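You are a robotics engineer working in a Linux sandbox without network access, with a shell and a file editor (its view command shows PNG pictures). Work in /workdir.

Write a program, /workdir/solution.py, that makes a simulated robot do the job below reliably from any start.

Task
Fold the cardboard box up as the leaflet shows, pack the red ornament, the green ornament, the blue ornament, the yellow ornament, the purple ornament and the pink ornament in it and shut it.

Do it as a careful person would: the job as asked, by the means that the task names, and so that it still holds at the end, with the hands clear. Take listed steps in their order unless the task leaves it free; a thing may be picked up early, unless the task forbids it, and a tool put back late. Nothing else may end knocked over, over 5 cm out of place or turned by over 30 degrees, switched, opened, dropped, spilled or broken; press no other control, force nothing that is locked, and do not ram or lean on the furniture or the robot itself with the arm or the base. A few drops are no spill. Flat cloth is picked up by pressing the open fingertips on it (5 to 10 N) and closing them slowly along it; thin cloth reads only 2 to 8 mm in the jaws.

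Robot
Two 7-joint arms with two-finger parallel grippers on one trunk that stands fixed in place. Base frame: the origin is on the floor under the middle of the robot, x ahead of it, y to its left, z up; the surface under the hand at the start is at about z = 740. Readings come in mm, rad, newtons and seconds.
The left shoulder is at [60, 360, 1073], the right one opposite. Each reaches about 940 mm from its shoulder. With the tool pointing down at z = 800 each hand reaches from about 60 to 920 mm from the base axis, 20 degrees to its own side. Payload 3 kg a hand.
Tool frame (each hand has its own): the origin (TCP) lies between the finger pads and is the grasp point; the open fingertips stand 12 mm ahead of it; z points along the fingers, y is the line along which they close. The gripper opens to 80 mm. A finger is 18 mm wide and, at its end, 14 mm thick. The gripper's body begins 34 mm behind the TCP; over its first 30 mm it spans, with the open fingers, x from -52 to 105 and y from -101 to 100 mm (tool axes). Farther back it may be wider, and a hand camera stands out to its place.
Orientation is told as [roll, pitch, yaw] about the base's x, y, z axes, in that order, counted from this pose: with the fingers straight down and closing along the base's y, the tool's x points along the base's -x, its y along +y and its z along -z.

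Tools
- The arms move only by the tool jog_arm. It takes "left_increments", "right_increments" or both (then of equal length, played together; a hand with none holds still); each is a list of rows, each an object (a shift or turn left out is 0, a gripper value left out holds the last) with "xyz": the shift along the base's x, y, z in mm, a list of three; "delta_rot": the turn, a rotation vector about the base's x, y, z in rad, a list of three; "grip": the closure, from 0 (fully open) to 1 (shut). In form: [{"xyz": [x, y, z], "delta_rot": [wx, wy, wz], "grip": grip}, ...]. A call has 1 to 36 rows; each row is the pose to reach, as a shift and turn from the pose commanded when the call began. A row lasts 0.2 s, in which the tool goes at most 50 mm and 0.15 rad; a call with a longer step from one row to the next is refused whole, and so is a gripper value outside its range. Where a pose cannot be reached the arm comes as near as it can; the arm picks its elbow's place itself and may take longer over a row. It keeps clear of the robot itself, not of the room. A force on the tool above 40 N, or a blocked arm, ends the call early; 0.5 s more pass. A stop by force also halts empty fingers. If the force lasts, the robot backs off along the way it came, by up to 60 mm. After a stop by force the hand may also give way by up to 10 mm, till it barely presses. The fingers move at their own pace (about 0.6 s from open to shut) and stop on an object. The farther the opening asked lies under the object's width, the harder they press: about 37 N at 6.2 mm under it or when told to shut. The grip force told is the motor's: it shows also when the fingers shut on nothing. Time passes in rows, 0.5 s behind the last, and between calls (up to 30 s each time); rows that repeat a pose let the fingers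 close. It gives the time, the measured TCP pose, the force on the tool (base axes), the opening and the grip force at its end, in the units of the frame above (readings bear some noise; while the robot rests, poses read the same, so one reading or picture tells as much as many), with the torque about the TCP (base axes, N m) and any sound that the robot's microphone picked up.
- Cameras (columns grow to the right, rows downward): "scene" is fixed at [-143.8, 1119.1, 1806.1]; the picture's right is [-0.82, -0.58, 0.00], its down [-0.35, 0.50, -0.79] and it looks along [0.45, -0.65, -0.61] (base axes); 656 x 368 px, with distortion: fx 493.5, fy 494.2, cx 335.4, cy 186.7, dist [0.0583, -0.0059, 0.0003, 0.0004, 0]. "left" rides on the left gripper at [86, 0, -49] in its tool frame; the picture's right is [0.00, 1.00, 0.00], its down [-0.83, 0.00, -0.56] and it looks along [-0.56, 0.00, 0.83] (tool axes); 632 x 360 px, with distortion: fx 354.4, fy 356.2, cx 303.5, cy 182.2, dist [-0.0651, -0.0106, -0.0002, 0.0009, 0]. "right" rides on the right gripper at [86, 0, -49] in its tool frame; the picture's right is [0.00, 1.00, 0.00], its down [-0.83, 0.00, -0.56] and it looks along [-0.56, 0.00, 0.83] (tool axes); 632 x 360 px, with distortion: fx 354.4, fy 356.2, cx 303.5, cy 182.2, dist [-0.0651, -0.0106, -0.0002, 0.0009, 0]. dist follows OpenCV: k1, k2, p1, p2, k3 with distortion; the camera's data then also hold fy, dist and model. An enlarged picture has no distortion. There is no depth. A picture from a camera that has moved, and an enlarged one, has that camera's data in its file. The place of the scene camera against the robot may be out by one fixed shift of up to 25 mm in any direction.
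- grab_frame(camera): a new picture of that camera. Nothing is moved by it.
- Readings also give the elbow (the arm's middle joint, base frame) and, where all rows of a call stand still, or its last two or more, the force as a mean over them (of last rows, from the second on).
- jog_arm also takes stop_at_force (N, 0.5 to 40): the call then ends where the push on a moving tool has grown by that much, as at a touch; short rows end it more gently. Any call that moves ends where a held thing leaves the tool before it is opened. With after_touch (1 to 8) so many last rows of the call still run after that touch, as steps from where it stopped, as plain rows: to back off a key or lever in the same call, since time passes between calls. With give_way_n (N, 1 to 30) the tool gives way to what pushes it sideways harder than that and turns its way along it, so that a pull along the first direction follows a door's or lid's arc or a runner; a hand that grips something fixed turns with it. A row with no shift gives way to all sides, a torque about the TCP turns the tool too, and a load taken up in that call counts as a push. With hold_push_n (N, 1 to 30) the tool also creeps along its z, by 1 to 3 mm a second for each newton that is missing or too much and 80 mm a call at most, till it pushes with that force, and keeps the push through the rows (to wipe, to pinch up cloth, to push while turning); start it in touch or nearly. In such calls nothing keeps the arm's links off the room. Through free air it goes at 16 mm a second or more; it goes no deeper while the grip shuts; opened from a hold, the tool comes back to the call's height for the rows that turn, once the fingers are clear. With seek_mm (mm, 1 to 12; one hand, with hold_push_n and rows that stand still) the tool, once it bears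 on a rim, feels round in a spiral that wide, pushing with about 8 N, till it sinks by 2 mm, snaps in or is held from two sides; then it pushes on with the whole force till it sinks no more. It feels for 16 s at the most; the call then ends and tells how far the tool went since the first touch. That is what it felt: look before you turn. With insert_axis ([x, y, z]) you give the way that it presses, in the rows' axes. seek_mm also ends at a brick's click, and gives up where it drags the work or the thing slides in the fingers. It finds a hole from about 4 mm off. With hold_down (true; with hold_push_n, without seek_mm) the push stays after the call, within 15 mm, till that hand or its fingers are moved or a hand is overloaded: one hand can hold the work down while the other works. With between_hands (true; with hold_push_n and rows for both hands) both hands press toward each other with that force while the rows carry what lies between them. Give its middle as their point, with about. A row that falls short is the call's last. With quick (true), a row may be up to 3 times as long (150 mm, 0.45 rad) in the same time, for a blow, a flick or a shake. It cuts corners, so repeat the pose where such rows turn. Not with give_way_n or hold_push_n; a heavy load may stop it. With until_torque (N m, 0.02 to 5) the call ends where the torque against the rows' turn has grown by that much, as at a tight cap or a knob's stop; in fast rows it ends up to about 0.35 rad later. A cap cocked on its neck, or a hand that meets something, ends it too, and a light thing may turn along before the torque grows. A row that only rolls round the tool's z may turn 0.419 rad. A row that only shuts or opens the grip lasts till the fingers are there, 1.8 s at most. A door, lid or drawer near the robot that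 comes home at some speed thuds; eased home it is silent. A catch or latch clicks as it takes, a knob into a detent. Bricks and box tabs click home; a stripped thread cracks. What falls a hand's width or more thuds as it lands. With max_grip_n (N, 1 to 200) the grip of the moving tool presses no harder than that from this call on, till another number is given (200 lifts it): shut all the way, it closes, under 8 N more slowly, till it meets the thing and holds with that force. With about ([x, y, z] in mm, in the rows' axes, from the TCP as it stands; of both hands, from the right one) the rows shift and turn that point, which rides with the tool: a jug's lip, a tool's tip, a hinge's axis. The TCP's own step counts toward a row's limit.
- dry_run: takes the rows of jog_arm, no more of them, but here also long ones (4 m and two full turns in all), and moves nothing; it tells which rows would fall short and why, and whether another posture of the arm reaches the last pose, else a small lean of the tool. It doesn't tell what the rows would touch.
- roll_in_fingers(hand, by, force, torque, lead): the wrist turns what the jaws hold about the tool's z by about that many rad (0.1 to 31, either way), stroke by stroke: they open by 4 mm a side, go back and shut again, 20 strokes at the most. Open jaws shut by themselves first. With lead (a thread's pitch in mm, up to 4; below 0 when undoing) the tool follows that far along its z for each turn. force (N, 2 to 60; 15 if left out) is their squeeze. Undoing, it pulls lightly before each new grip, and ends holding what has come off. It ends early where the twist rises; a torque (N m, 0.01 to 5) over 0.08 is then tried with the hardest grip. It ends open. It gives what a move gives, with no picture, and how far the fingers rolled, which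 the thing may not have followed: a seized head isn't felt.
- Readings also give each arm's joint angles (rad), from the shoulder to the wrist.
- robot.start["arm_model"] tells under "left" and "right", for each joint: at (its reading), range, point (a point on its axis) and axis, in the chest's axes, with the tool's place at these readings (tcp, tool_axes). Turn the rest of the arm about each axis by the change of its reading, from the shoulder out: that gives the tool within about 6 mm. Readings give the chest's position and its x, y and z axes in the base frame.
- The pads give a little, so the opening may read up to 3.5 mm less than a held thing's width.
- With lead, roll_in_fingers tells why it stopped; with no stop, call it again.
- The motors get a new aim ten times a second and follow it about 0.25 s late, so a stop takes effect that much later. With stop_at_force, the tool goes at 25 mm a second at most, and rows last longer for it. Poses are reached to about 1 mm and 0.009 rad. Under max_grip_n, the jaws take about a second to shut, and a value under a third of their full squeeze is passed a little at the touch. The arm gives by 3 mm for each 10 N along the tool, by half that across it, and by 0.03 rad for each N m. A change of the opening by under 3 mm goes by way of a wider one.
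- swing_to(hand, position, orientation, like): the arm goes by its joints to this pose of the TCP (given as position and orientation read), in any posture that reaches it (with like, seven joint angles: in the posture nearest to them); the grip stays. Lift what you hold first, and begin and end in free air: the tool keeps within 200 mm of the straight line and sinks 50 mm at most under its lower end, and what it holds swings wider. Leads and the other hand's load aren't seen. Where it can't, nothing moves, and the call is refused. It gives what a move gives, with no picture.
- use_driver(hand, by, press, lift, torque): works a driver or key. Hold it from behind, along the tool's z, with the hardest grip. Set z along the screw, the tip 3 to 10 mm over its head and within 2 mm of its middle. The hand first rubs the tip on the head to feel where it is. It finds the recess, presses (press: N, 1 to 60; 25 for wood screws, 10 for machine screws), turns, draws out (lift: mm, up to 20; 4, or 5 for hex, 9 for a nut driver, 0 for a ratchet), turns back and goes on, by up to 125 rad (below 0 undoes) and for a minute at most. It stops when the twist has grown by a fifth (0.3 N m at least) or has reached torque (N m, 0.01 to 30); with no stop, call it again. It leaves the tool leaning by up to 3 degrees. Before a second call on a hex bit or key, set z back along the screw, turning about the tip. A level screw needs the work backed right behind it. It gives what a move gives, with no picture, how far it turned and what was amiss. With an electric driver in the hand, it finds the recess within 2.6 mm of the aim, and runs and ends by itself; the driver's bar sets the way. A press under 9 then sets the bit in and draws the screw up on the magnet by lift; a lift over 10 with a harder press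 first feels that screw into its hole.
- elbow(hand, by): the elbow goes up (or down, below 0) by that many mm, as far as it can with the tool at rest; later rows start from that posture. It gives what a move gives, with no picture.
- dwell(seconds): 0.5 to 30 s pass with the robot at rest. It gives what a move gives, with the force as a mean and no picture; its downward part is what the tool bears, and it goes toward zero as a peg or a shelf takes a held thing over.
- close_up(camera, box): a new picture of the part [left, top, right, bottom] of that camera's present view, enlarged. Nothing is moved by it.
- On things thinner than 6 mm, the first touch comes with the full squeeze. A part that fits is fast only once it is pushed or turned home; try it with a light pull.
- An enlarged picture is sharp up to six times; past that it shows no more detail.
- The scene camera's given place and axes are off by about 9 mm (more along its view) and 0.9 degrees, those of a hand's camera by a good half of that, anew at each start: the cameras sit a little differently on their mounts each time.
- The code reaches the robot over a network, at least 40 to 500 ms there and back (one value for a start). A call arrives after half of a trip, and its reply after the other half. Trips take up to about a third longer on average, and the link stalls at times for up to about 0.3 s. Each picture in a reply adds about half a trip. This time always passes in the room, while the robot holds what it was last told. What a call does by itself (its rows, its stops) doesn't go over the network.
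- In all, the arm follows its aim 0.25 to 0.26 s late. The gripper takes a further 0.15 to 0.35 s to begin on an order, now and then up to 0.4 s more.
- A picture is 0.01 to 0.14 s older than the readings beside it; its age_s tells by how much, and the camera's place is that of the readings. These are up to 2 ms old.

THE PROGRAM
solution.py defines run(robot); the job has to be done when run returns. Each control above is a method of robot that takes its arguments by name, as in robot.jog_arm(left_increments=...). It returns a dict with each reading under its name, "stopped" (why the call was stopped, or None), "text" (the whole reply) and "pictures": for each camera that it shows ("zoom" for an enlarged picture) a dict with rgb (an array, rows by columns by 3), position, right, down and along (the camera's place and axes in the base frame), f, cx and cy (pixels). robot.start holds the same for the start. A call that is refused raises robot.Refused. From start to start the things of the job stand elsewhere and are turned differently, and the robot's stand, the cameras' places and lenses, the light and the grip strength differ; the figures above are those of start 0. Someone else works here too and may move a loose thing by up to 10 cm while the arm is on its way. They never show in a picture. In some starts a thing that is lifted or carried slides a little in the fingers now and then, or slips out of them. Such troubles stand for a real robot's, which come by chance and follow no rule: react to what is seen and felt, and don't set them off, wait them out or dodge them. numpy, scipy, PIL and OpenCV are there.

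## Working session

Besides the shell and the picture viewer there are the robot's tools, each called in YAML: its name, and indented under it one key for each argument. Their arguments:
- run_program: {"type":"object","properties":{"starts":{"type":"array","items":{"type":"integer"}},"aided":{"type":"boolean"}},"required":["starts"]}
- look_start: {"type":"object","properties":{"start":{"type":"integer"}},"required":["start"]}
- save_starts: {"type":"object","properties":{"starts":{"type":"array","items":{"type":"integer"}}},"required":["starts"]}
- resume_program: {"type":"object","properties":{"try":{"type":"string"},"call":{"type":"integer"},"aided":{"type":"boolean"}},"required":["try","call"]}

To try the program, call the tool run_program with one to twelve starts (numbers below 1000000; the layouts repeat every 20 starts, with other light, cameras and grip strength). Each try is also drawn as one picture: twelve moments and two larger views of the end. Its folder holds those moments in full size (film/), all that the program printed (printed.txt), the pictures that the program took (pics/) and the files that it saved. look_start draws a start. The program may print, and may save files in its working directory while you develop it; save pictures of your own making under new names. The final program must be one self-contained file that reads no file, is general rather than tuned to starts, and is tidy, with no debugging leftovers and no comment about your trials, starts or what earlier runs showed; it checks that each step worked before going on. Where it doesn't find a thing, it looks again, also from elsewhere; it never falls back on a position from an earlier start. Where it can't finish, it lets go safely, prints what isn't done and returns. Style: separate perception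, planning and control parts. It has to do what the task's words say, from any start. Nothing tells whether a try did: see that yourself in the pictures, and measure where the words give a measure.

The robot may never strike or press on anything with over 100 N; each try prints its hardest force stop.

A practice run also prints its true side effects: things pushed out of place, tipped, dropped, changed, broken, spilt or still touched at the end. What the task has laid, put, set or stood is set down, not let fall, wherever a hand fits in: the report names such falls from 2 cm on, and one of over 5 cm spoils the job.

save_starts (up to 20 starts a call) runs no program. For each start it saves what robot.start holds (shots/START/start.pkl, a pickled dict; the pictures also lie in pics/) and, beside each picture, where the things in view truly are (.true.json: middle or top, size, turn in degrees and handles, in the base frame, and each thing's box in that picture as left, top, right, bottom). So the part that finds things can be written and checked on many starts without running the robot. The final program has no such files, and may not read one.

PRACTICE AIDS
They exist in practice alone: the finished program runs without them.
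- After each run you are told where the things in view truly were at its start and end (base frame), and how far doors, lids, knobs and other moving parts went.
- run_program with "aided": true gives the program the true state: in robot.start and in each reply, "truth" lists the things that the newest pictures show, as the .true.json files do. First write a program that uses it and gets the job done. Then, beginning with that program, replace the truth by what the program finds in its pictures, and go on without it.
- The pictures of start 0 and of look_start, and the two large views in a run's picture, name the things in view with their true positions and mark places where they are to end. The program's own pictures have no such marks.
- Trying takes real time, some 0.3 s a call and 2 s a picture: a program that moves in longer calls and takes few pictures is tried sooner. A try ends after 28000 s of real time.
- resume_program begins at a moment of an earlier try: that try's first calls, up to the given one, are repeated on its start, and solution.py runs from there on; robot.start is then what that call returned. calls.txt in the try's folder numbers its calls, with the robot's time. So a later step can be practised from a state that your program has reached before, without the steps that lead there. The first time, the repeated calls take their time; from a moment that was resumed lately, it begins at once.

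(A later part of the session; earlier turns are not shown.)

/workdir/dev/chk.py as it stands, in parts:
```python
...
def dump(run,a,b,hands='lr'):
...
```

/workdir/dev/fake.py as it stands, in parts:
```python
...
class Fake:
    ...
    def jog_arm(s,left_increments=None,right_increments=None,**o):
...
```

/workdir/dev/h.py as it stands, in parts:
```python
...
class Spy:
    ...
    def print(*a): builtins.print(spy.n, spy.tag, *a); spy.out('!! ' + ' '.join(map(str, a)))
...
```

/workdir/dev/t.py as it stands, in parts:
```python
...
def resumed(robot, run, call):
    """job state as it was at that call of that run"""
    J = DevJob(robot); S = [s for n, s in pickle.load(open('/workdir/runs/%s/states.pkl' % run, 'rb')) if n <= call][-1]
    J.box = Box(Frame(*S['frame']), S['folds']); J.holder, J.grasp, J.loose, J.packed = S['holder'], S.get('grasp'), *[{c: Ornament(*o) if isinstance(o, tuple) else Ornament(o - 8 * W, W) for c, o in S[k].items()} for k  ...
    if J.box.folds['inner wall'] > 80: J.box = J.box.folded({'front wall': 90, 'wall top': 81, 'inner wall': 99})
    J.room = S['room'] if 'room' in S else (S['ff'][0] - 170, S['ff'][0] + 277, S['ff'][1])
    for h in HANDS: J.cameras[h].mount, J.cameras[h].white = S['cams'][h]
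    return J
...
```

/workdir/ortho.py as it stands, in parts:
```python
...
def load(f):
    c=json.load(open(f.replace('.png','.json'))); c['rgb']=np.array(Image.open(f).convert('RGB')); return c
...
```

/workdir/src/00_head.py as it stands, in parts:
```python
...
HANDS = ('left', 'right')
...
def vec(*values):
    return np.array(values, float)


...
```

run_program:
  starts: [82,84,85,87,89]
  aided: true

```text
start 82: the program ran to its end; ended at 674 s after 398 calls; force stops 2, the hardest at 40 N; side effects: none; picture: runs/093_start82/film.png
truly, at the start (base frame, mm): cardboard box middle [386.0, 134.0, 741.0], turned -72.0 degrees; red ornament middle [334.0, -52.0, 754.0], turned -90.0 degrees; cardboard box inside top [388.0, 135.0, 743.0], turned -72.0 degrees; green ornament middle [334.0, -128.0, 754.0], turned -73.0 degrees; blue ornament middle [410.0, -52.0, 754.0], turned -56.0 degrees; yellow ornament middle [410.0, -128.0, 754.0], turned -39.0 degrees; purple ornament middle [486.0, -52.0, 754.0], turned -22.0 degrees; pink ornament middle [486.0, -128.0, 754.0], turned -5.0 degrees; folded red t-shirt middle [613.0, -272.0, 770.0], turned -89.0 degrees; folded red t-shirt middle [607.0, -268.0, 750.0], turned -91.0 degrees; blue t-shirt middle [377.0, -310.0, 766.0]; grey tray middle [368.0, -310.0, 760.0], turned 90.0 degrees; drying board middle [410.0, -90.0, 743.0], turned -90.0 degrees; cardboard box lid flap middle [625.0, 211.0, 741.0], turned to 0.0 degrees (shut 90.0, open 0.0); cardboard box left lid wing middle [523.0, 280.0, 741.0], turned to 0.0 degrees (shut 90.0, open 0.0); box leaflet middle [776.0, 75.0, 873.0], turned -94.0 degrees
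truly, at the end (base frame, mm): cardboard box inside top [445.0, 150.0, 743.0], turned -88.0 degrees; cardboard box left lid wing middle [443.0, 232.0, 765.0], turned to 87.3 degrees (shut 90.0, open 0.0); cardboard box right lid wing middle [449.0, 67.0, 765.0], turned to 87.2 degrees (shut 90.0, open 0.0); cardboard box left side middle [441.0, 236.0, 761.0], turned to 90.4 degrees (shut 90.0, open 0.0); cardboard box right side middle [447.0, 63.0, 761.0], turned to 90.2 degrees (shut 90.0, open 0.0); cardboard box lid middle [448.0, 150.0, 779.0], turned to 90.4 degrees (shut 90.0, open 0.0); cardboard box wall top middle [378.0, 147.0, 781.0], turned to 79.6 degrees (shut 90.0, open 0.0); cardboard box back wall middle [513.0, 152.0, 761.0], turned to 90.6 degrees (shut 90.0, open 0.0); cardboard box lid flap middle [385.0, 147.0, 763.0], turned to 89.9 degrees (shut 90.0, open 0.0); cardboard box inner wall middle [381.0, 147.0, 763.0], turned to 99.2 degrees (shut 90.0, open 0.0); cardboard box front wall middle [374.0, 147.0, 761.0], turned to 89.3 degrees (shut 90.0, open 0.0); drying board middle [410.0, -90.0, 743.0], turned -90.0 degrees; green t-shirt middle [401.0, 434.0, 766.0]; cream tray middle [410.0, 435.0, 760.0], turned -90.0 degrees; box leaflet middle [776.0, 75.0, 873.0], turned -94.0 degrees; folded red t-shirt middle [613.0, -272.0, 770.0], turned -89.0 degrees
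truly, parts that move: cardboard box lid flap turns from 90 (shut) to 0 (open) degrees: 0 at the start, -0.3 to 104.7 on the way, 89.9 at the end; cardboard box left lid wing turns from 90 (shut) to 0 (open) degrees: 0 at the start, 0 to 102.1 on the way, 87.3 at the end; cardboard box right side turns from 90 (shut) to 0 (open) degrees: 0 at the start, 0 to 157.3 on the way, 90.2 at the end; cardboard box right back ear turns from 90 (shut) to 0 (open) degrees: 0 at the start, -59.6 to 162.4 on the way, 94.1 at the end; cardboard box front wall turns from 90 (shut) to 0 (open) degrees: -0 at the start, -0 to 91.2 on the way, 89.3 at the end; cardboard box right front ear turns from 90 (shut) to 0 (open) degrees: 0 at the start, -59.2 to 155.6 on the way, 89.5 at the end; cardboard box left side turns from 90 (shut) to 0 (open) degrees: 0 at the start, 0 to 161.1 on the way, 90.4 at the end; cardboard box left back ear turns from 90 (shut) to 0 (open) degrees: 0 at the start, -73.4 to 162.2 on the way, 94.1 at the end
13 square_up Try 1: the arm was stopped: stopped in row 8 (left hand): the force on the tool passed its limit at 40 N (the readings are from after the stop); the commanded pose is now the measured one.
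116 fold_ear right -1 Try 1: the arm was stopped: stopped in row 2 (left hand): the force on the tool passed its limit at 40 N (the readings are from after the stop); the commanded pose is now the measured one.
398 shut_lid ALL DONE 673 s

start 84: the program ran to its end; ended at 691 s after 397 calls; force stops 1, the hardest at 40 N; side effects: none; picture: runs/093_start84/film.png
truly, at the start (base frame, mm): cardboard box middle [391.0, 154.0, 741.0], turned -82.0 degrees; red ornament middle [364.0, -40.0, 754.0], turned -84.0 degrees; cardboard box inside top [392.0, 155.0, 743.0], turned -82.0 degrees; green ornament middle [372.0, -116.0, 754.0], turned -67.0 degrees; blue ornament middle [439.0, -32.0, 754.0], turned -50.0 degrees; yellow ornament middle [448.0, -107.0, 754.0], turned -33.0 degrees; purple ornament middle [515.0, -23.0, 754.0], turned -16.0 degrees; pink ornament middle [523.0, -99.0, 754.0], turned 1.0 degrees; folded red t-shirt middle [613.0, -272.0, 770.0], turned -89.0 degrees; folded red t-shirt middle [607.0, -268.0, 750.0], turned -91.0 degrees; cardboard box left lid wing middle [550.0, 274.0, 741.0], turned to 0.0 degrees (shut 90.0, open 0.0); cardboard box lid middle [561.0, 178.0, 741.0], turned to 0.0 degrees (shut 90.0, open 0.0); cardboard box lid flap middle [640.0, 190.0, 741.0], turned to 0.0 degrees (shut 90.0, open 0.0); cardboard box left back ear middle [463.0, 272.0, 741.0], turned to 0.0 degrees (shut 90.0, open 0.0); cardboard box back wall middle [479.0, 167.0, 741.0], turned to -0.0 degrees (shut 90.0, open 0.0); blue t-shirt middle [377.0, -310.0, 766.0]
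truly, at the end (base frame, mm): cardboard box inside top [454.0, 165.0, 743.0], turned -90.0 degrees; cardboard box right lid wing middle [454.0, 82.0, 765.0], turned to 87.2 degrees (shut 90.0, open 0.0); cardboard box left lid wing middle [455.0, 248.0, 765.0], turned to 87.5 degrees (shut 90.0, open 0.0); cardboard box right side middle [452.0, 79.0, 761.0], turned to 90.4 degrees (shut 90.0, open 0.0); cardboard box left side middle [452.0, 251.0, 761.0], turned to 91.4 degrees (shut 90.0, open 0.0); cardboard box lid middle [457.0, 165.0, 780.0], turned to 90.4 degrees (shut 90.0, open 0.0); cardboard box wall top middle [386.0, 165.0, 781.0], turned to 83.5 degrees (shut 90.0, open 0.0); cardboard box back wall middle [521.0, 165.0, 761.0], turned to 90.2 degrees (shut 90.0, open 0.0); cardboard box lid flap middle [393.0, 165.0, 764.0], turned to 89.8 degrees (shut 90.0, open 0.0); drying board middle [444.0, -70.0, 743.0], turned -84.0 degrees; cardboard box inner wall middle [390.0, 165.0, 762.0], turned to 95.3 degrees (shut 90.0, open 0.0); cardboard box front wall middle [383.0, 165.0, 761.0], turned to 89.3 degrees (shut 90.0, open 0.0); green t-shirt middle [401.0, 438.0, 766.0]; cream tray middle [410.0, 439.0, 760.0], turned -90.0 degrees; box leaflet middle [789.0, 79.0, 873.0], turned -89.0 degrees; folded red t-shirt middle [613.0, -272.0, 770.0], turned -89.0 degrees
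truly, parts that move: cardboard box left lid wing turns from 90 (shut) to 0 (open) degrees: 0 at the start, 0 to 111.8 on the way, 87.5 at the end; cardboard box lid turns from 90 (shut) to 0 (open) degrees: 0 at the start, 0 to 90.4 on the way, 90.4 at the end; cardboard box lid flap turns from 90 (shut) to 0 (open) degrees: 0 at the start, -0.7 to 104.3 on the way, 89.8 at the end; cardboard box left back ear turns from 90 (shut) to 0 (open) degrees: 0 at the start, -71.3 to 162.8 on the way, 94.9 at the end; cardboard box back wall turns from 90 (shut) to 0 (open) degrees: -0 at the start, -0 to 90.9 on the way, 90.2 at the end; cardboard box right back ear turns from 90 (shut) to 0 (open) degrees: 0 at the start, -60.7 to 164.4 on the way, 95.5 at the end; cardboard box right lid wing turns from 90 (shut) to 0 (open) degrees: 0 at the start, -0.2 to 99.4 on the way, 87.2 at the end; cardboard box right front ear turns from 90 (shut) to 0 (open) degrees: 0 at the start, -60.3 to 157.6 on the way, 89.5 at the end
13 square_up Try 1: the arm was stopped: stopped in row 26 (left hand): the force on the tool passed its limit at 40 N (the readings are from after the stop); the commanded pose is now the measured one.
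397 shut_lid ALL DONE 691 s

start 85: the program ran to its end; ended at 914 s after 451 calls; force stops 0; side effects: none; picture: runs/093_start85/film.png
truly, at the start (base frame, mm): cardboard box middle [609.0, 150.0, 741.0], turned -77.0 degrees; red ornament middle [462.0, -34.0, 754.0], turned -96.0 degrees; cardboard box inside top [611.0, 150.0, 743.0], turned -77.0 degrees; green ornament middle [454.0, -109.0, 754.0], turned -79.0 degrees; blue ornament middle [538.0, -41.0, 754.0], turned -62.0 degrees; yellow ornament middle [530.0, -117.0, 754.0], turned -45.0 degrees; purple ornament middle [613.0, -49.0, 754.0], turned -28.0 degrees; pink ornament middle [606.0, -125.0, 754.0], turned -11.0 degrees; blue t-shirt middle [577.0, -310.0, 766.0]; grey tray middle [568.0, -310.0, 760.0], turned 90.0 degrees; folded red t-shirt middle [813.0, -272.0, 770.0], turned -89.0 degrees; drying board middle [534.0, -79.0, 743.0], turned -96.0 degrees; cardboard box left side middle [585.0, 253.0, 741.0], turned to 0.0 degrees (shut 90.0, open 0.0); folded red t-shirt middle [807.0, -268.0, 750.0], turned -91.0 degrees; cardboard box left back ear middle [671.0, 273.0, 741.0], turned to 0.0 degrees (shut 90.0, open 0.0); cardboard box left front ear middle [497.0, 232.0, 741.0], turned to 0.0 degrees (shut 90.0, open 0.0)
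truly, at the end (base frame, mm): cardboard box inside top [504.0, 157.0, 743.0], turned -88.0 degrees; cardboard box right lid wing middle [508.0, 74.0, 765.0], turned to 87.2 degrees (shut 90.0, open 0.0); cardboard box left lid wing middle [501.0, 239.0, 765.0], turned to 87.4 degrees (shut 90.0, open 0.0); cardboard box right side middle [506.0, 70.0, 761.0], turned to 90.0 degrees (shut 90.0, open 0.0); cardboard box left side middle [498.0, 243.0, 761.0], turned to 91.1 degrees (shut 90.0, open 0.0); cardboard box lid middle [506.0, 157.0, 779.0], turned to 90.2 degrees (shut 90.0, open 0.0); cardboard box wall top middle [436.0, 154.0, 781.0], turned to 81.8 degrees (shut 90.0, open 0.0); cardboard box back wall middle [571.0, 160.0, 761.0], turned to 90.8 degrees (shut 90.0, open 0.0); drying board middle [534.0, -79.0, 743.0], turned -96.0 degrees; cardboard box lid flap middle [443.0, 154.0, 763.0], turned to 90.2 degrees (shut 90.0, open 0.0); cardboard box inner wall middle [440.0, 154.0, 762.0], turned to 97.0 degrees (shut 90.0, open 0.0); cardboard box front wall middle [433.0, 154.0, 761.0], turned to 89.3 degrees (shut 90.0, open 0.0); green t-shirt middle [601.0, 434.0, 766.0]; cream tray middle [610.0, 435.0, 760.0], turned -90.0 degrees; grey tray middle [568.0, -310.0, 760.0], turned 90.0 degrees
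truly, parts that move: cardboard box left side turns from 90 (shut) to 0 (open) degrees: 0 at the start, 0 to 159.7 on the way, 91.1 at the end; cardboard box left back ear turns from 90 (shut) to 0 (open) degrees: 0 at the start, -68.1 to 164.7 on the way, 95.9 at the end; cardboard box left front ear turns from 90 (shut) to 0 (open) degrees: 0 at the start, -67.7 to 154.7 on the way, 89.5 at the end; cardboard box right front ear turns from 90 (shut) to 0 (open) degrees: 0 at the start, -53.2 to 158.7 on the way, 89.5 at the end; cardboard box right side turns from 90 (shut) to 0 (open) degrees: 0 at the start, 0 to 155.4 on the way, 90 at the end; cardboard box right back ear turns from 90 (shut) to 0 (open) degrees: 0 at the start, -53.7 to 165.1 on the way, 95.9 at the end; cardboard box back wall turns from 90 (shut) to 0 (open) degrees: -0 at the start, -0 to 90.9 on the way, 90.8 at the end; cardboard box left lid wing turns from 90 (shut) to 0 (open) degrees: 0 at the start, 0 to 106.2 on the way, 87.4 at the end
319 pack purple Try 1: the ornament slipped out of the fingers.
342 pack purple Try 2: the ornament slipped out of the fingers.
451 shut_lid ALL DONE 912 s

start 87: the program ran to its end; ended at 752 s after 378 calls; force stops 0; side effects: none; picture: runs/093_start87/film.png
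truly, at the start (base frame, mm): cardboard box middle [459.0, 135.0, 741.0], turned -80.0 degrees; red ornament middle [410.0, -44.0, 754.0], turned -83.0 degrees; cardboard box inside top [461.0, 135.0, 743.0], turned -80.0 degrees; green ornament middle [419.0, -119.0, 754.0], turned -66.0 degrees; blue ornament middle [485.0, -35.0, 754.0], turned -49.0 degrees; yellow ornament middle [494.0, -110.0, 754.0], turned -32.0 degrees; purple ornament middle [561.0, -26.0, 754.0], turned -15.0 degrees; pink ornament middle [570.0, -102.0, 754.0], turned 2.0 degrees; cardboard box left lid wing middle [614.0, 261.0, 741.0], turned to 0.0 degrees (shut 90.0, open 0.0); cardboard box left back ear middle [527.0, 255.0, 741.0], turned to 0.0 degrees (shut 90.0, open 0.0); cardboard box lid middle [628.0, 165.0, 741.0], turned to 0.0 degrees (shut 90.0, open 0.0); cardboard box lid flap middle [706.0, 179.0, 741.0], turned to 0.0 degrees (shut 90.0, open 0.0); cardboard box back wall middle [546.0, 151.0, 741.0], turned to -0.0 degrees (shut 90.0, open 0.0); cardboard box left side middle [440.0, 240.0, 741.0], turned to 0.0 degrees (shut 90.0, open 0.0); folded red t-shirt middle [663.0, -272.0, 770.0], turned -89.0 degrees; green t-shirt middle [451.0, 434.0, 766.0]
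truly, at the end (base frame, mm): cardboard box inside top [494.0, 162.0, 743.0], turned -89.0 degrees; cardboard box left lid wing middle [494.0, 244.0, 765.0], turned to 87.5 degrees (shut 90.0, open 0.0); cardboard box right lid wing middle [496.0, 79.0, 765.0], turned to 87.3 degrees (shut 90.0, open 0.0); cardboard box left side middle [491.0, 248.0, 761.0], turned to 91.4 degrees (shut 90.0, open 0.0); cardboard box right side middle [493.0, 75.0, 761.0], turned to 90.8 degrees (shut 90.0, open 0.0); cardboard box lid middle [497.0, 162.0, 779.0], turned to 91.3 degrees (shut 90.0, open 0.0); cardboard box wall top middle [426.0, 161.0, 781.0], turned to 81.8 degrees (shut 90.0, open 0.0); cardboard box back wall middle [561.0, 162.0, 761.0], turned to 89.7 degrees (shut 90.0, open 0.0); drying board middle [490.0, -73.0, 743.0], turned -83.0 degrees; cardboard box lid flap middle [433.0, 161.0, 763.0], turned to 88.8 degrees (shut 90.0, open 0.0); cardboard box inner wall middle [430.0, 161.0, 762.0], turned to 97.1 degrees (shut 90.0, open 0.0); green t-shirt middle [451.0, 434.0, 766.0]; cardboard box front wall middle [423.0, 161.0, 761.0], turned to 89.3 degrees (shut 90.0, open 0.0); cream tray middle [460.0, 435.0, 760.0], turned -90.0 degrees; box leaflet middle [834.0, 65.0, 873.0], turned -90.0 degrees; folded red t-shirt middle [663.0, -272.0, 770.0], turned -89.0 degrees
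truly, parts that move: cardboard box left lid wing turns from 90 (shut) to 0 (open) degrees: 0 at the start, -0.1 to 116.5 on the way, 87.5 at the end; cardboard box left back ear turns from 90 (shut) to 0 (open) degrees: 0 at the start, -69.7 to 166.7 on the way, 97.2 at the end; cardboard box lid turns from 90 (shut) to 0 (open) degrees: 0 at the start, 0 to 91.3 on the way, 91.3 at the end; cardboard box lid flap turns from 90 (shut) to 0 (open) degrees: 0 at the start, -0.2 to 104.5 on the way, 88.8 at the end; cardboard box back wall turns from 90 (shut) to 0 (open) degrees: -0 at the start, -0 to 90.9 on the way, 89.7 at the end; cardboard box left side turns from 90 (shut) to 0 (open) degrees: 0 at the start, 0 to 159.9 on the way, 91.4 at the end; cardboard box right back ear turns from 90 (shut) to 0 (open) degrees: 0 at the start, -65.1 to 166.8 on the way, 96.4 at the end; cardboard box right side turns from 90 (shut) to 0 (open) degrees: 0 at the start, 0 to 158.7 on the way, 90.8 at the end
378 shut_lid ALL DONE 751 s

start 89: the program ran to its end; ended at 709 s after 399 calls; force stops 2, the hardest at 40 N; side effects: none; picture: runs/093_start89/film.png
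truly, at the start (base frame, mm): cardboard box middle [432.0, 150.0, 741.0], turned -78.0 degrees; red ornament middle [419.0, -43.0, 754.0], turned -91.0 degrees; cardboard box inside top [433.0, 150.0, 743.0], turned -78.0 degrees; green ornament middle [418.0, -119.0, 754.0], turned -74.0 degrees; blue ornament middle [495.0, -44.0, 754.0], turned -57.0 degrees; yellow ornament middle [494.0, -120.0, 754.0], turned -40.0 degrees; purple ornament middle [571.0, -45.0, 754.0], turned -23.0 degrees; pink ornament middle [570.0, -121.0, 754.0], turned -6.0 degrees; folded red t-shirt middle [663.0, -272.0, 770.0], turned -89.0 degrees; folded red t-shirt middle [657.0, -268.0, 750.0], turned -91.0 degrees; blue t-shirt middle [427.0, -310.0, 766.0]; grey tray middle [418.0, -310.0, 760.0], turned 90.0 degrees; cardboard box lid middle [600.0, 185.0, 741.0], turned to 0.0 degrees (shut 90.0, open 0.0); cardboard box lid flap middle [678.0, 201.0, 741.0], turned to 0.0 degrees (shut 90.0, open 0.0); cardboard box left lid wing middle [583.0, 280.0, 741.0], turned to 0.0 degrees (shut 90.0, open 0.0); cardboard box back wall middle [519.0, 168.0, 741.0], turned to -0.0 degrees (shut 90.0, open 0.0)
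truly, at the end (base frame, mm): cardboard box inside top [501.0, 152.0, 743.0], turned -89.0 degrees; cardboard box left lid wing middle [500.0, 234.0, 765.0], turned to 87.2 degrees (shut 90.0, open 0.0); cardboard box right lid wing middle [503.0, 69.0, 765.0], turned to 87.2 degrees (shut 90.0, open 0.0); cardboard box left side middle [497.0, 238.0, 761.0], turned to 90.2 degrees (shut 90.0, open 0.0); cardboard box right side middle [500.0, 65.0, 761.0], turned to 90.1 degrees (shut 90.0, open 0.0); cardboard box lid middle [504.0, 152.0, 779.0], turned to 90.9 degrees (shut 90.0, open 0.0); cardboard box wall top middle [433.0, 151.0, 781.0], turned to 81.4 degrees (shut 90.0, open 0.0); cardboard box back wall middle [568.0, 153.0, 761.0], turned to 90.3 degrees (shut 90.0, open 0.0); drying board middle [495.0, -82.0, 743.0], turned -91.0 degrees; cardboard box lid flap middle [440.0, 151.0, 763.0], turned to 89.4 degrees (shut 90.0, open 0.0); cardboard box inner wall middle [437.0, 151.0, 762.0], turned to 97.5 degrees (shut 90.0, open 0.0); cardboard box front wall middle [429.0, 151.0, 761.0], turned to 89.3 degrees (shut 90.0, open 0.0); green t-shirt middle [451.0, 434.0, 766.0]; cream tray middle [460.0, 435.0, 760.0], turned -90.0 degrees; box leaflet middle [834.0, 65.0, 873.0], turned -90.0 degrees; folded red t-shirt middle [663.0, -272.0, 770.0], turned -89.0 degrees
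truly, parts that move: cardboard box lid turns from 90 (shut) to 0 (open) degrees: 0 at the start, 0 to 90.9 on the way, 90.9 at the end; cardboard box lid flap turns from 90 (shut) to 0 (open) degrees: 0 at the start, 0 to 104.9 on the way, 89.4 at the end; cardboard box left lid wing turns from 90 (shut) to 0 (open) degrees: 0 at the start, -0.3 to 110.5 on the way, 87.2 at the end; cardboard box back wall turns from 90 (shut) to 0 (open) degrees: -0 at the start, -0 to 90.8 on the way, 90.3 at the end; cardboard box inner wall turns from 90 (shut) to 0 (open) degrees: 0 at the start, -0.7 to 109.9 on the way, 97.5 at the end; cardboard box wall top turns from 90 (shut) to 0 (open) degrees: -0 at the start, -1 to 98.4 on the way, 81.4 at the end; cardboard box front wall turns from 90 (shut) to 0 (open) degrees: -0 at the start, -0 to 90.8 on the way, 89.3 at the end; cardboard box right front ear turns from 90 (shut) to 0 (open) degrees: 0 at the start, -58.6 to 159.5 on the way, 89.5 at the end
13 square_up Try 1: the arm was stopped: stopped in row 3 (left hand): the force on the tool passed its limit at 40 N (the readings are from after the stop); the commanded pose is now the measured one.
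28 square_up Try 2: the arm was stopped: stopped in row 8 (left hand): the force on the tool passed its limit at 40 N (the readings are from after the stop); the commanded pose is now the measured one.
399 shut_lid ALL DONE 708 s
```

```bash
cd /workdir; cat > /tmp/q.py <<'E'
exec(open('/workdir/dev/chk.py').read())
for s in (82,84,89): dump('093_start%d'%s,11,14)
dump('093_start89',27,29)
dump('093_start82',109,117,'l')
for s in ('093_start82','093_start89','093_start87','092_start86'):
    L=load(s)
    for n in (12,13): print(s,n,np.round(L[n][4]['left_position']),np.round(L[n][4]['left_joint angles'],2),np.round(L[n][4]['left_elbow']))
E
timeout 200 python /tmp/q.py | cut -c1-170; grep -n "^def drag_pose" -A16 src/30_planning.py; grep -A14 "== pack purple" runs/093_start85/dev.txt | grep -v orn | cut -c1-150
```

```text
12 jog l11r11  | l [  0.9 115.7   4.5] o47.9 F[0 1 5] | r [  -0.9 -114.6    4.3] o48.0 F[-2 -2  8]  
13 jog l36r36  | l [  0.1 114.8   4.6] o48.1 F[0 1 0] | r [  -0.3 -115.3    4.5] o47.9 F[ 0 -1  2]  stopped in row 8 (left hand): the force on the too
14 jog l2  | l [ -2.1 114.3   4.6] o55.8 F[1 0 0] | r [  -2.4 -115.7    4.6] o47.9 F[ 0 -1  0]  
12 jog l11r11  | l [ -0.7 114.7   4.4] o48.4 F[0 2 9] | r [  -3.2 -115.8    4.4] o47.5 F[-2 -3  6]  
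13 jog l32r32  | l [  6.2 114.9   4.5] o47.8 F[0 0 1] | r [  -8.1 -113.5    4.7] o48.3 F[ 1 -1  0]  stopped in row 26 (left hand): the force on the to
14 jog l2  | l [  6.2 114.9   4.5] o55.9 F[1 0 0] | r [  -8.1 -113.3    4.7] o48.3 F[-1  0  1]  
12 jog l11r11  | l [  0.4 113.2   4.3] o48.1 F[-1  3  9] | r [  -0.4 -116.4    4.4] o47.9 F[-2 -2  7]  
13 jog l36r36  | l [  0.5 112.8   4.5] o48.1 F[1 0 0] | r [   1.4 -116.6    4.6] o47.9 F[0 1 1]  stopped in row 3 (left hand): the force on the too
14 jog l2  | l [  0.5 112.8   4.5] o56.2 F[0 0 1] | r [   1.6 -116.6    4.6] o47.9 F[-1  0  1]  
27 jog l36r36  | l [  5.3 113.2   4.4] o48.0 F[-3  2  8] | r [  -7.6 -114.7    4.3] o47.8 F[-4  0  7]  
28 jog l9r9  | l [  5.4 113.6   4.3] o48.0 F[0 1 0] | r [  -7.8 -116.4    4.3] o48.3 F[ 1 -1  3]  stopped in row 8 (left hand): the force on the too
29 jog l2  | l [  5.2 113.4   4.3] o55.7 F[ 0  0 -2] | r [  -8.  -115.4    4.6] o47.9 F[0 0 1]  
109 jog r12  | l [214.5  -0.4   2.9] o80.5 F[-6  3 22] lfe160 ls83 
110 jog r5  | l [214.6  -0.4   2.9] o80.5 F[-6  2 23] lfe93 
111 jog r12  | l [214.7  -0.5   3. ] o80.5 F[-7  3 23] lfe93 ls91 
112 jog r3  | l [214.7  -0.5   3. ] o80.5 F[-6  3 23] lfe93 ls91 
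113 jog r11  | l [214.8  -0.5   2.9] o80.5 F[-7  3 25] rbe-27 lbe-35 
114 swi   | l [214.8  -0.6   2.9] o80.5 F[-8  3 25] rbe-27 lbe-35 
116 jog l2  | l [214.4  -0.6   3.3] o80.6 F[ 0 -1  3] rbe-27 lbe-35 stopped in row 2 (left hand): the force on the too
117 jog l2  | l [214.5  -0.6   3.3] o80.6 F[-1  0  1] rbe-27 lbe-35 
093_start82 12 [352. 243. 756.] [ 0.48  0.28 -0.17  2.84 -0.56  0.12 -0.38] [ 212.  294. 1354.]
093_start82 13 [357. 245. 756.] [ 0.47  0.28 -0.17  2.83 -0.58  0.12 -0.43] [ 215.  298. 1353.]
093_start89 12 [409. 259. 756.] [ 0.46  0.33 -0.19  2.73 -0.39  0.16 -0.71] [ 226.  294. 1343.]
093_start89 13 [410. 259. 756.] [ 0.45  0.33 -0.19  2.73 -0.39  0.16 -0.72] [ 229.  298. 1343.]
093_start87 12 [439. 247. 756.] [ 0.41  0.37 -0.13  2.63 -0.37  0.22 -0.74] [ 239.  294. 1338.]
093_start87 13 [464. 271. 756.] [ 0.35  0.39 -0.15  2.59 -0.42  0.2  -1.  ] [ 250.  301. 1333.]
092_start86 12 [413. 258. 756.] [ 0.59  0.35 -0.31  2.74 -0.42  0.08 -1.08] [ 225.  281. 1344.]
092_start86 13 [390. 265. 756.] [ 0.61  0.32 -0.32  2.8  -0.31  0.09 -0.89] [ 217.  281. 1347.]
115:def drag_pose():
116-    """Fingertips that bear lightly on the flat side."""
117-    return side_pose(106, 0.4, -8)
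118-
119-
120-def side_lift_paths(angle):
121-    """The way to the edge of a low side; up with the edge, on which the finger pushes; half way back and off it."""
122-    def lifted(to):
123-        return side_pose(HALF_WIDTH + SIDE_HEIGHT * cos(to) - 1, SIDE_HEIGHT * (sin(to) - sin(angle)) - 0.3, -8)
124-
125-    landing = side_pose(129.5, -0.5, -8)
126-    come = [shifted(landing, w=90)] + descent(landing) + [blend(landing, lifted(angle), k / 4) for k in (1, 2, 3, 4)]
127-    leave = [lifted(to) for to in np.linspace(55, 35, 5)] + [shifted(lifted(32), v=v) for v in (2, 5, 9, 14, 25)]
128-    return come, [lifted(angle)] * 4 + [lifted(to) for to in np.arange(angle + 2, 62, 2.5)], leave
129-
130-
131-def side_push(angle):
== pack purple
  # 316 stopped in row 15 (right hand): the held thing left the tool; the commanded pose is now the measured one
319  634s check found 0.96 err [-0.2  0.2] 0.0
326  644s look lr  found 0.91 err [-0.9  0.2] 0.0
337 STRAY purple at [   6. -106.   21.] err [-1.6  0.9 -0.1] tilt 132/129 fit 0.56
  # 341 stopped in row 8 (right hand): the held thing left the tool; the commanded pose is now the measured one
349  693s look lr  found 0.92 err [-0.8  0.3] -0.0
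```

```bash
cd /workdir && cat > dev/d5.py <<'E'
def main(robot):
    J = resumed(robot, '093_start89', 12)
    L = pickle.load(open('/workdir/runs/093_start89/log.pkl', 'rb')); kw = L[13][3]
    last = {h: (np.zeros(3), np.zeros(3)) for h in HANDS}
    for k in (2, 5, 8, 11, 14, 20, 26, 35):
        a = 0 if k == 2 else prev + 1; inc = {}
        for h in HANDS:
            rows = kw[h + '_increments']
            inc[h + '_increments'] = [dict(xyz=(vec(*r['xyz']) - last[h][0]).tolist(), delta_rot=(vec(*r['delta_rot']) - last[h][1]).tolist()) for r in rows[a:k + 1]]
            last[h] = vec(*rows[k]['xyz']), vec(*rows[k]['delta_rot'])
        prev = k
        r = robot.jog_arm(**inc)
        print(k, r['left_position'], np.round(r['left_joint angles'], 2), r['left_wrist_force'], r['right_wrist_force'], r['stopped'] and r['stopped'][:40])
E
./mk2 dev/t.py dev/d5.py; cat > /tmp/q.py <<'E'
exec(open('/workdir/dev/chk.py').read())
L=load('093_start89')
for n in (26,27,28): print(n,L[n][4]['left_position'],np.round(L[n][4]['left_joint angles'],2),L[n][4]['clock'])
print(L[13][3]['left_increments'][2],L[13][3]['left_increments'][35]); print([l for l in L[13][4]['text'].split('\n') if not l.startswith(('left','right','chest'))])
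L=load('093_start82')
for n in (114,116,117,118): print(n,L[n][4]['left_position'],np.round(L[n][4]['left_joint angles'],2),L[n][4]['clock'])
print(L[116][3])
E
timeout 100 python /tmp/q.py
```

```text
26 [409.1, 258.9, 756.1] [ 2.1  -0.82 -2.06  2.6  -1.49  0.84 -0.04] 34.0
27 [453.2, 265.5, 756.3] [ 2.13 -0.86 -2.07  2.5  -1.49  0.87 -0.34] 41.9
28 [461.3, 265.9, 756.2] [ 2.14 -0.87 -2.07  2.48 -1.48  0.87 -0.36] 44.0
{'xyz': [4.210021070865139, 1.501062162129358, 0.0], 'delta_rot': [1.3994513243108866e-17, 1.2830491329175093e-18, -0.037822979789760576], 'grip': 0.4} {'xyz': [50.06872737949891, 7.129138993164986, 0.0], 'delta_rot': [-4.21364084496227e-18, -3.3234492090846658e-19, -0.26476085852832393], 'grip': 0.4}
['clock: 17.7', 'stops so far: 1, the hardest at 40 N', 'stopped in row 3 (left hand): the force on the tool passed its limit at 40 N (the readings are from after the stop); the commanded pose is now the measured one']
114 [616.7, 139.7, 754.9] [ 0.39  0.68 -0.01  1.99  0.01  0.47  0.35] 193.5
116 [616.4, 139.7, 755.3] [ 0.39  0.68 -0.01  1.99  0.01  0.47  0.35] 195.7
117 [616.4, 139.7, 755.3] [ 0.39  0.68 -0.01  1.99  0.01  0.47  0.35] 196.7
118 [616.8, 140.8, 794.8] [ 0.39  0.59 -0.01  2.02  0.01  0.53  0.35] 197.5
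{'left_increments': [{'xyz': [0.0, 0.0, 37.5], 'delta_rot': [0.0, 0.0, 0.0], 'grip': 0.0}, {'xyz': [0.0, 0.0, 75.0], 'delta_rot': [0.0, 0.0, 0.0], 'grip': 0.0}]}
```

resume_program:
  try: "093_start89"
  call: 12
  aided: true

```text
start 89: the program ran to its end; ended at 30 s after 8 calls; force stops 0; side effects: ornament box right side is still touched; ornament box left side is still touched; picture: runs/094_start89/film.png
truly, at the start (base frame, mm): cardboard box middle [432.0, 150.0, 741.0], turned -78.0 degrees; red ornament middle [419.0, -43.0, 754.0], turned -91.0 degrees; cardboard box inside top [433.0, 150.0, 743.0], turned -78.0 degrees; green ornament middle [418.0, -119.0, 754.0], turned -74.0 degrees; blue ornament middle [495.0, -44.0, 754.0], turned -57.0 degrees; yellow ornament middle [494.0, -120.0, 754.0], turned -40.0 degrees; purple ornament middle [571.0, -45.0, 754.0], turned -23.0 degrees; pink ornament middle [570.0, -121.0, 754.0], turned -6.0 degrees; folded red t-shirt middle [663.0, -272.0, 770.0], turned -89.0 degrees; folded red t-shirt middle [657.0, -268.0, 750.0], turned -91.0 degrees; blue t-shirt middle [427.0, -310.0, 766.0]; grey tray middle [418.0, -310.0, 760.0], turned 90.0 degrees; cardboard box lid middle [600.0, 185.0, 741.0], turned to 0.0 degrees (shut 90.0, open 0.0); cardboard box lid flap middle [678.0, 201.0, 741.0], turned to 0.0 degrees (shut 90.0, open 0.0); cardboard box left lid wing middle [583.0, 280.0, 741.0], turned to 0.0 degrees (shut 90.0, open 0.0); cardboard box back wall middle [519.0, 168.0, 741.0], turned to -0.0 degrees (shut 90.0, open 0.0)
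truly, at the end (base frame, mm): cardboard box middle [452.0, 155.0, 741.0], turned -90.0 degrees; red ornament middle [419.0, -43.0, 754.0], turned -91.0 degrees; green ornament middle [418.0, -119.0, 754.0], turned -74.0 degrees; blue ornament middle [495.0, -44.0, 754.0], turned -57.0 degrees; yellow ornament middle [494.0, -120.0, 754.0], turned -40.0 degrees; purple ornament middle [571.0, -45.0, 754.0], turned -23.0 degrees; cardboard box left side middle [452.0, 261.0, 741.0], turned to -0.0 degrees (shut 90.0, open 0.0); cardboard box right side middle [452.0, 49.0, 741.0], turned to -0.0 degrees (shut 90.0, open 0.0); cardboard box left back ear middle [540.0, 261.0, 742.0], turned to 0.2 degrees (shut 90.0, open 0.0); cardboard box right front ear middle [362.0, 49.0, 742.0], turned to 0.1 degrees (shut 90.0, open 0.0); cardboard box left front ear middle [362.0, 261.0, 742.0], turned to 0.2 degrees (shut 90.0, open 0.0); cardboard box right back ear middle [540.0, 49.0, 742.0], turned to 0.2 degrees (shut 90.0, open 0.0); drying board middle [495.0, -82.0, 743.0], turned -91.0 degrees; cardboard box front wall middle [363.0, 155.0, 742.0], turned to 0.0 degrees (shut 90.0, open 0.0); cardboard box wall top middle [340.0, 155.0, 742.0], turned to -0.0 degrees (shut 90.0, open 0.0); cream tray middle [460.0, 435.0, 760.0], turned -90.0 degrees
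truly, parts that move: cardboard box lid turns from 90 (shut) to 0 (open) degrees: 0 at the start, 0 to 0 on the way, 0 at the end; cardboard box lid flap turns from 90 (shut) to 0 (open) degrees: 0 at the start, 0 to 0 on the way, 0 at the end; cardboard box left lid wing turns from 90 (shut) to 0 (open) degrees: 0 at the start, 0 to 0 on the way, 0 at the end; cardboard box back wall turns from 90 (shut) to 0 (open) degrees: -0 at the start, -0 to -0 on the way, 0 at the end; cardboard box inner wall turns from 90 (shut) to 0 (open) degrees: 0 at the start, 0 to 0 on the way, 0 at the end; cardboard box wall top turns from 90 (shut) to 0 (open) degrees: -0 at the start, -0 to -0 on the way, -0 at the end; cardboard box front wall turns from 90 (shut) to 0 (open) degrees: -0 at the start, -0 to -0 on the way, 0 at the end; cardboard box right front ear turns from 90 (shut) to 0 (open) degrees: 0 at the start, 0 to 0.1 on the way, 0.1 at the end
1  2 [412.8, 259.9, 756.3] [ 0.4  0.3 -0.2  2.7 -0.4  0.2 -0.7] [-3.5, -0.5, 6.2] [1.8, -0.9, 5.6] None
2  5 [417.4, 261.2, 756.1] [ 0.5  0.3 -0.2  2.7 -0.4  0.1 -0.8] [-3.1, -0.9, 9.1] [1.0, -2.0, 4.1] None
3  8 [421.0, 262.4, 756.2] [ 0.5  0.3 -0.2  2.7 -0.4  0.2 -0.8] [-3.9, -0.7, 8.3] [2.4, 0.2, 5.7] None
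4  11 [425.4, 263.1, 756.1] [ 0.4  0.3 -0.2  2.7 -0.4  0.1 -0.9] [-2.8, -0.7, 10.3] [2.9, -0.7, 5.2] None
5  14 [429.9, 264.3, 756.3] [ 0.4  0.4 -0.2  2.7 -0.4  0.2 -0.9] [-5.7, 0.6, 8.8] [3.6, -1.6, 6.9] None
6  20 [438.6, 265.1, 756.3] [ 0.4  0.4 -0.2  2.7 -0.4  0.1 -1. ] [-3.8, 0.3, 9.5] [1.9, -2.5, 7.7] None
7  26 [446.1, 265.9, 756.2] [ 0.4  0.4 -0.2  2.6 -0.4  0.2 -1. ] [-2.5, -0.6, 6.5] [-4.5, -0.9, 8.9] None
8  35 [458.3, 266.6, 756.2] [ 0.4  0.4 -0.2  2.6 -0.4  0.2 -1. ] [-5.0, 1.7, 9.5] [-3.0, -2.0, 10.9] None
```

```bash
cd /workdir; ls; wc -l src/*.py; cat mk2
```

```text
__pycache__
dev
m.png
m2.png
mk
mk2
ortho.py
pics
runs
shots
sol_079.py
solution.py
src
src_bak_0750
src_bak_1215
src_bak_1335
src_bak_1425
src_bak_1610
src_bak_1715
start0
  115 src/00_head.py
  189 src/10_model.py
  243 src/20_perception.py
   44 src/22_room.py
  134 src/24_ornaments.py
  557 src/30_planning.py
   98 src/40_arms.py
  175 src/50_bench.py
  506 src/60_job.py
 2061 total
#!/bin/bash
# ./mk2            -> final solution.py ; ./mk2 dev/x.py -> dev build
cd /workdir
if [ $# = 0 ]; then cat src/[0-9]*.py > solution.py; else cat src/[0-9]*.py dev/h.py "$@" > solution.py; fi
python3 -m py_compile solution.py
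051: body hit flap tip (must be <44 above fingertip). finger outer face probably tapers 14 -> 26 over 39 mm (packing pushed the walls)
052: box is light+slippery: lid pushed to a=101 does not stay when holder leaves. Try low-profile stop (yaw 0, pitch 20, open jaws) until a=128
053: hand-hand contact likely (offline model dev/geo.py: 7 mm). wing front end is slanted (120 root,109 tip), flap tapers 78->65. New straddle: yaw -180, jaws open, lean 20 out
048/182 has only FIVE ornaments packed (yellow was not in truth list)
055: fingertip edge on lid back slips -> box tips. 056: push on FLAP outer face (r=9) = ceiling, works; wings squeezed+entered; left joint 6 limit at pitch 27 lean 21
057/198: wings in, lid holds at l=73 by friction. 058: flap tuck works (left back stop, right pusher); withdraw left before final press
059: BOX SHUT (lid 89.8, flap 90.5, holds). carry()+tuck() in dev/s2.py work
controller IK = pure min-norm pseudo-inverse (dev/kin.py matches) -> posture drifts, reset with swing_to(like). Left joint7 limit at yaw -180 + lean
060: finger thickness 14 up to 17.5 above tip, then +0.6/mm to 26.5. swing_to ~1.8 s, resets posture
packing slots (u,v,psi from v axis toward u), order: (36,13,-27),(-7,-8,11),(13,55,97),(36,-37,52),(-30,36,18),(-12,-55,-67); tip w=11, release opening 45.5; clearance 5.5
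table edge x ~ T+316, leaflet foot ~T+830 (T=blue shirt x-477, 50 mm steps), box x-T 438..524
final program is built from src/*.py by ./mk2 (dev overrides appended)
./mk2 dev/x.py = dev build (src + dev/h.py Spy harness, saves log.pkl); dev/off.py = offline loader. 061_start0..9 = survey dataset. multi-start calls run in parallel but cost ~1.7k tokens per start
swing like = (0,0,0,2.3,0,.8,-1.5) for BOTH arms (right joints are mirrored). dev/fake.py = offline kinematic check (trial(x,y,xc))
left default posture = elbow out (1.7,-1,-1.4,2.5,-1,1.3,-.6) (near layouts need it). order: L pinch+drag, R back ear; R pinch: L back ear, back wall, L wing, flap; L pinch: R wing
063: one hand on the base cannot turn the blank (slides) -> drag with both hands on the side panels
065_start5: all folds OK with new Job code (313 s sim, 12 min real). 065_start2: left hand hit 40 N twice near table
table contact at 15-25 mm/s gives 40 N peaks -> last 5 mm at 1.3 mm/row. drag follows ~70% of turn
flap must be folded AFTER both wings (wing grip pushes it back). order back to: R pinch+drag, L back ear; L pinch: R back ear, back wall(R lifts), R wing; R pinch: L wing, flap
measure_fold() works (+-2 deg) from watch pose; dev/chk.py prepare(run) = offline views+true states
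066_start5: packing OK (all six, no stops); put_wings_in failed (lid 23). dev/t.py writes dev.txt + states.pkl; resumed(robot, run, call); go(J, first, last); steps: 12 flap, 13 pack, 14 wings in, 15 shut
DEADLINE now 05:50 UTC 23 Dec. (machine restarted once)
067 (starts 0-4,6-8, full job, aided logging): false "box is not where it was" alarms (check_place), 40 N stops in lift_sides/crease; start 7 reached closing
only 2 cpus / 3 GB: never use multiprocessing Pool offline (hangs); always use timeout
068/069: left arm "meets the robot's body" when tool axis at wrist height is <318 mm from its shoulder (elbow out, j4>2.82; controller then self-moves to elbow up), <295 impossible -> near layouts (x~400): right hand must do left front ear and the tipping
12:45 applied fixes A-F (grasps base/lid/corner/wall, R hand folds left front ear if x<480, force-limited crease); dev/geo2.py report(trial(near,far,y,xo),far) = clearances. step idx now: 0 survey,1 square,2 lift,3 crease,4-5 front ears,6 lift front,7 roll,8-9 back ears,10 back wall,11-12 wings,13 flap,14 pack,15 wings in,16 shut
13:35 closing works with new code (075): two-finger flap tuck (rear finger pushes lid down), straddle sinks with wing. steps now: 15 wings in, 16 tuck, 17 shut. dev/sub.py = sub(file,a,b); tell(J) in dev/t.py
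14:30 crease one side at a time against a low stop (steps: 3,4 crease; all later +1); latch low again with fixed opening 28; curled retry path; room tint needs a rim. between(F,a,b,new) in dev/sub.py
14:50 079 (unaided 41,43,44,47,49): 4/5; 49 latch failed + retry mangled strip; sol_079.py = fallback
15:30 one-sided lift_side (holder 'middle', hold_push 20 N) works (081); creases yield at ~200 N mm; latch: clamp lifts the box so friction stroke has no travel -> strip handled at v=-45, LEFT finger presses wall top. steps: 2,3 lift; 4 crease; 5-6 ears; 7 lift front; 8 roll ...
16:00 latch top press + curled path tested OK (084, 085); next: lost-ornament recovery (silhouette fit, put askew ones back on the board)
17:15 stray recovery wired in (inspect, lay_flat, draw_free, check_packing); steps 15-20 pack colours, 21 check, 22 wings, 23 tuck, 24 shut. dev/drop.py+d4.py = drop tests (086-091 OK)
17:35 run 092 aided 80,81,83,86,88: 5/5 done (83 latch retry; 80, 86 red retry)
17:45 latch first try 17/18 (dev/latch.py RUN); pick descent now tried twice. next: aided 82,84,85,87,89; tidy; unaided 10-19
18:00 run 093 aided 82,84,85,87,89: 5/5 done; 40N stops in square_up (82,84,89 left hand) and fold_ear right -1 (82 call 116 left); 85 two real slips recovered
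```

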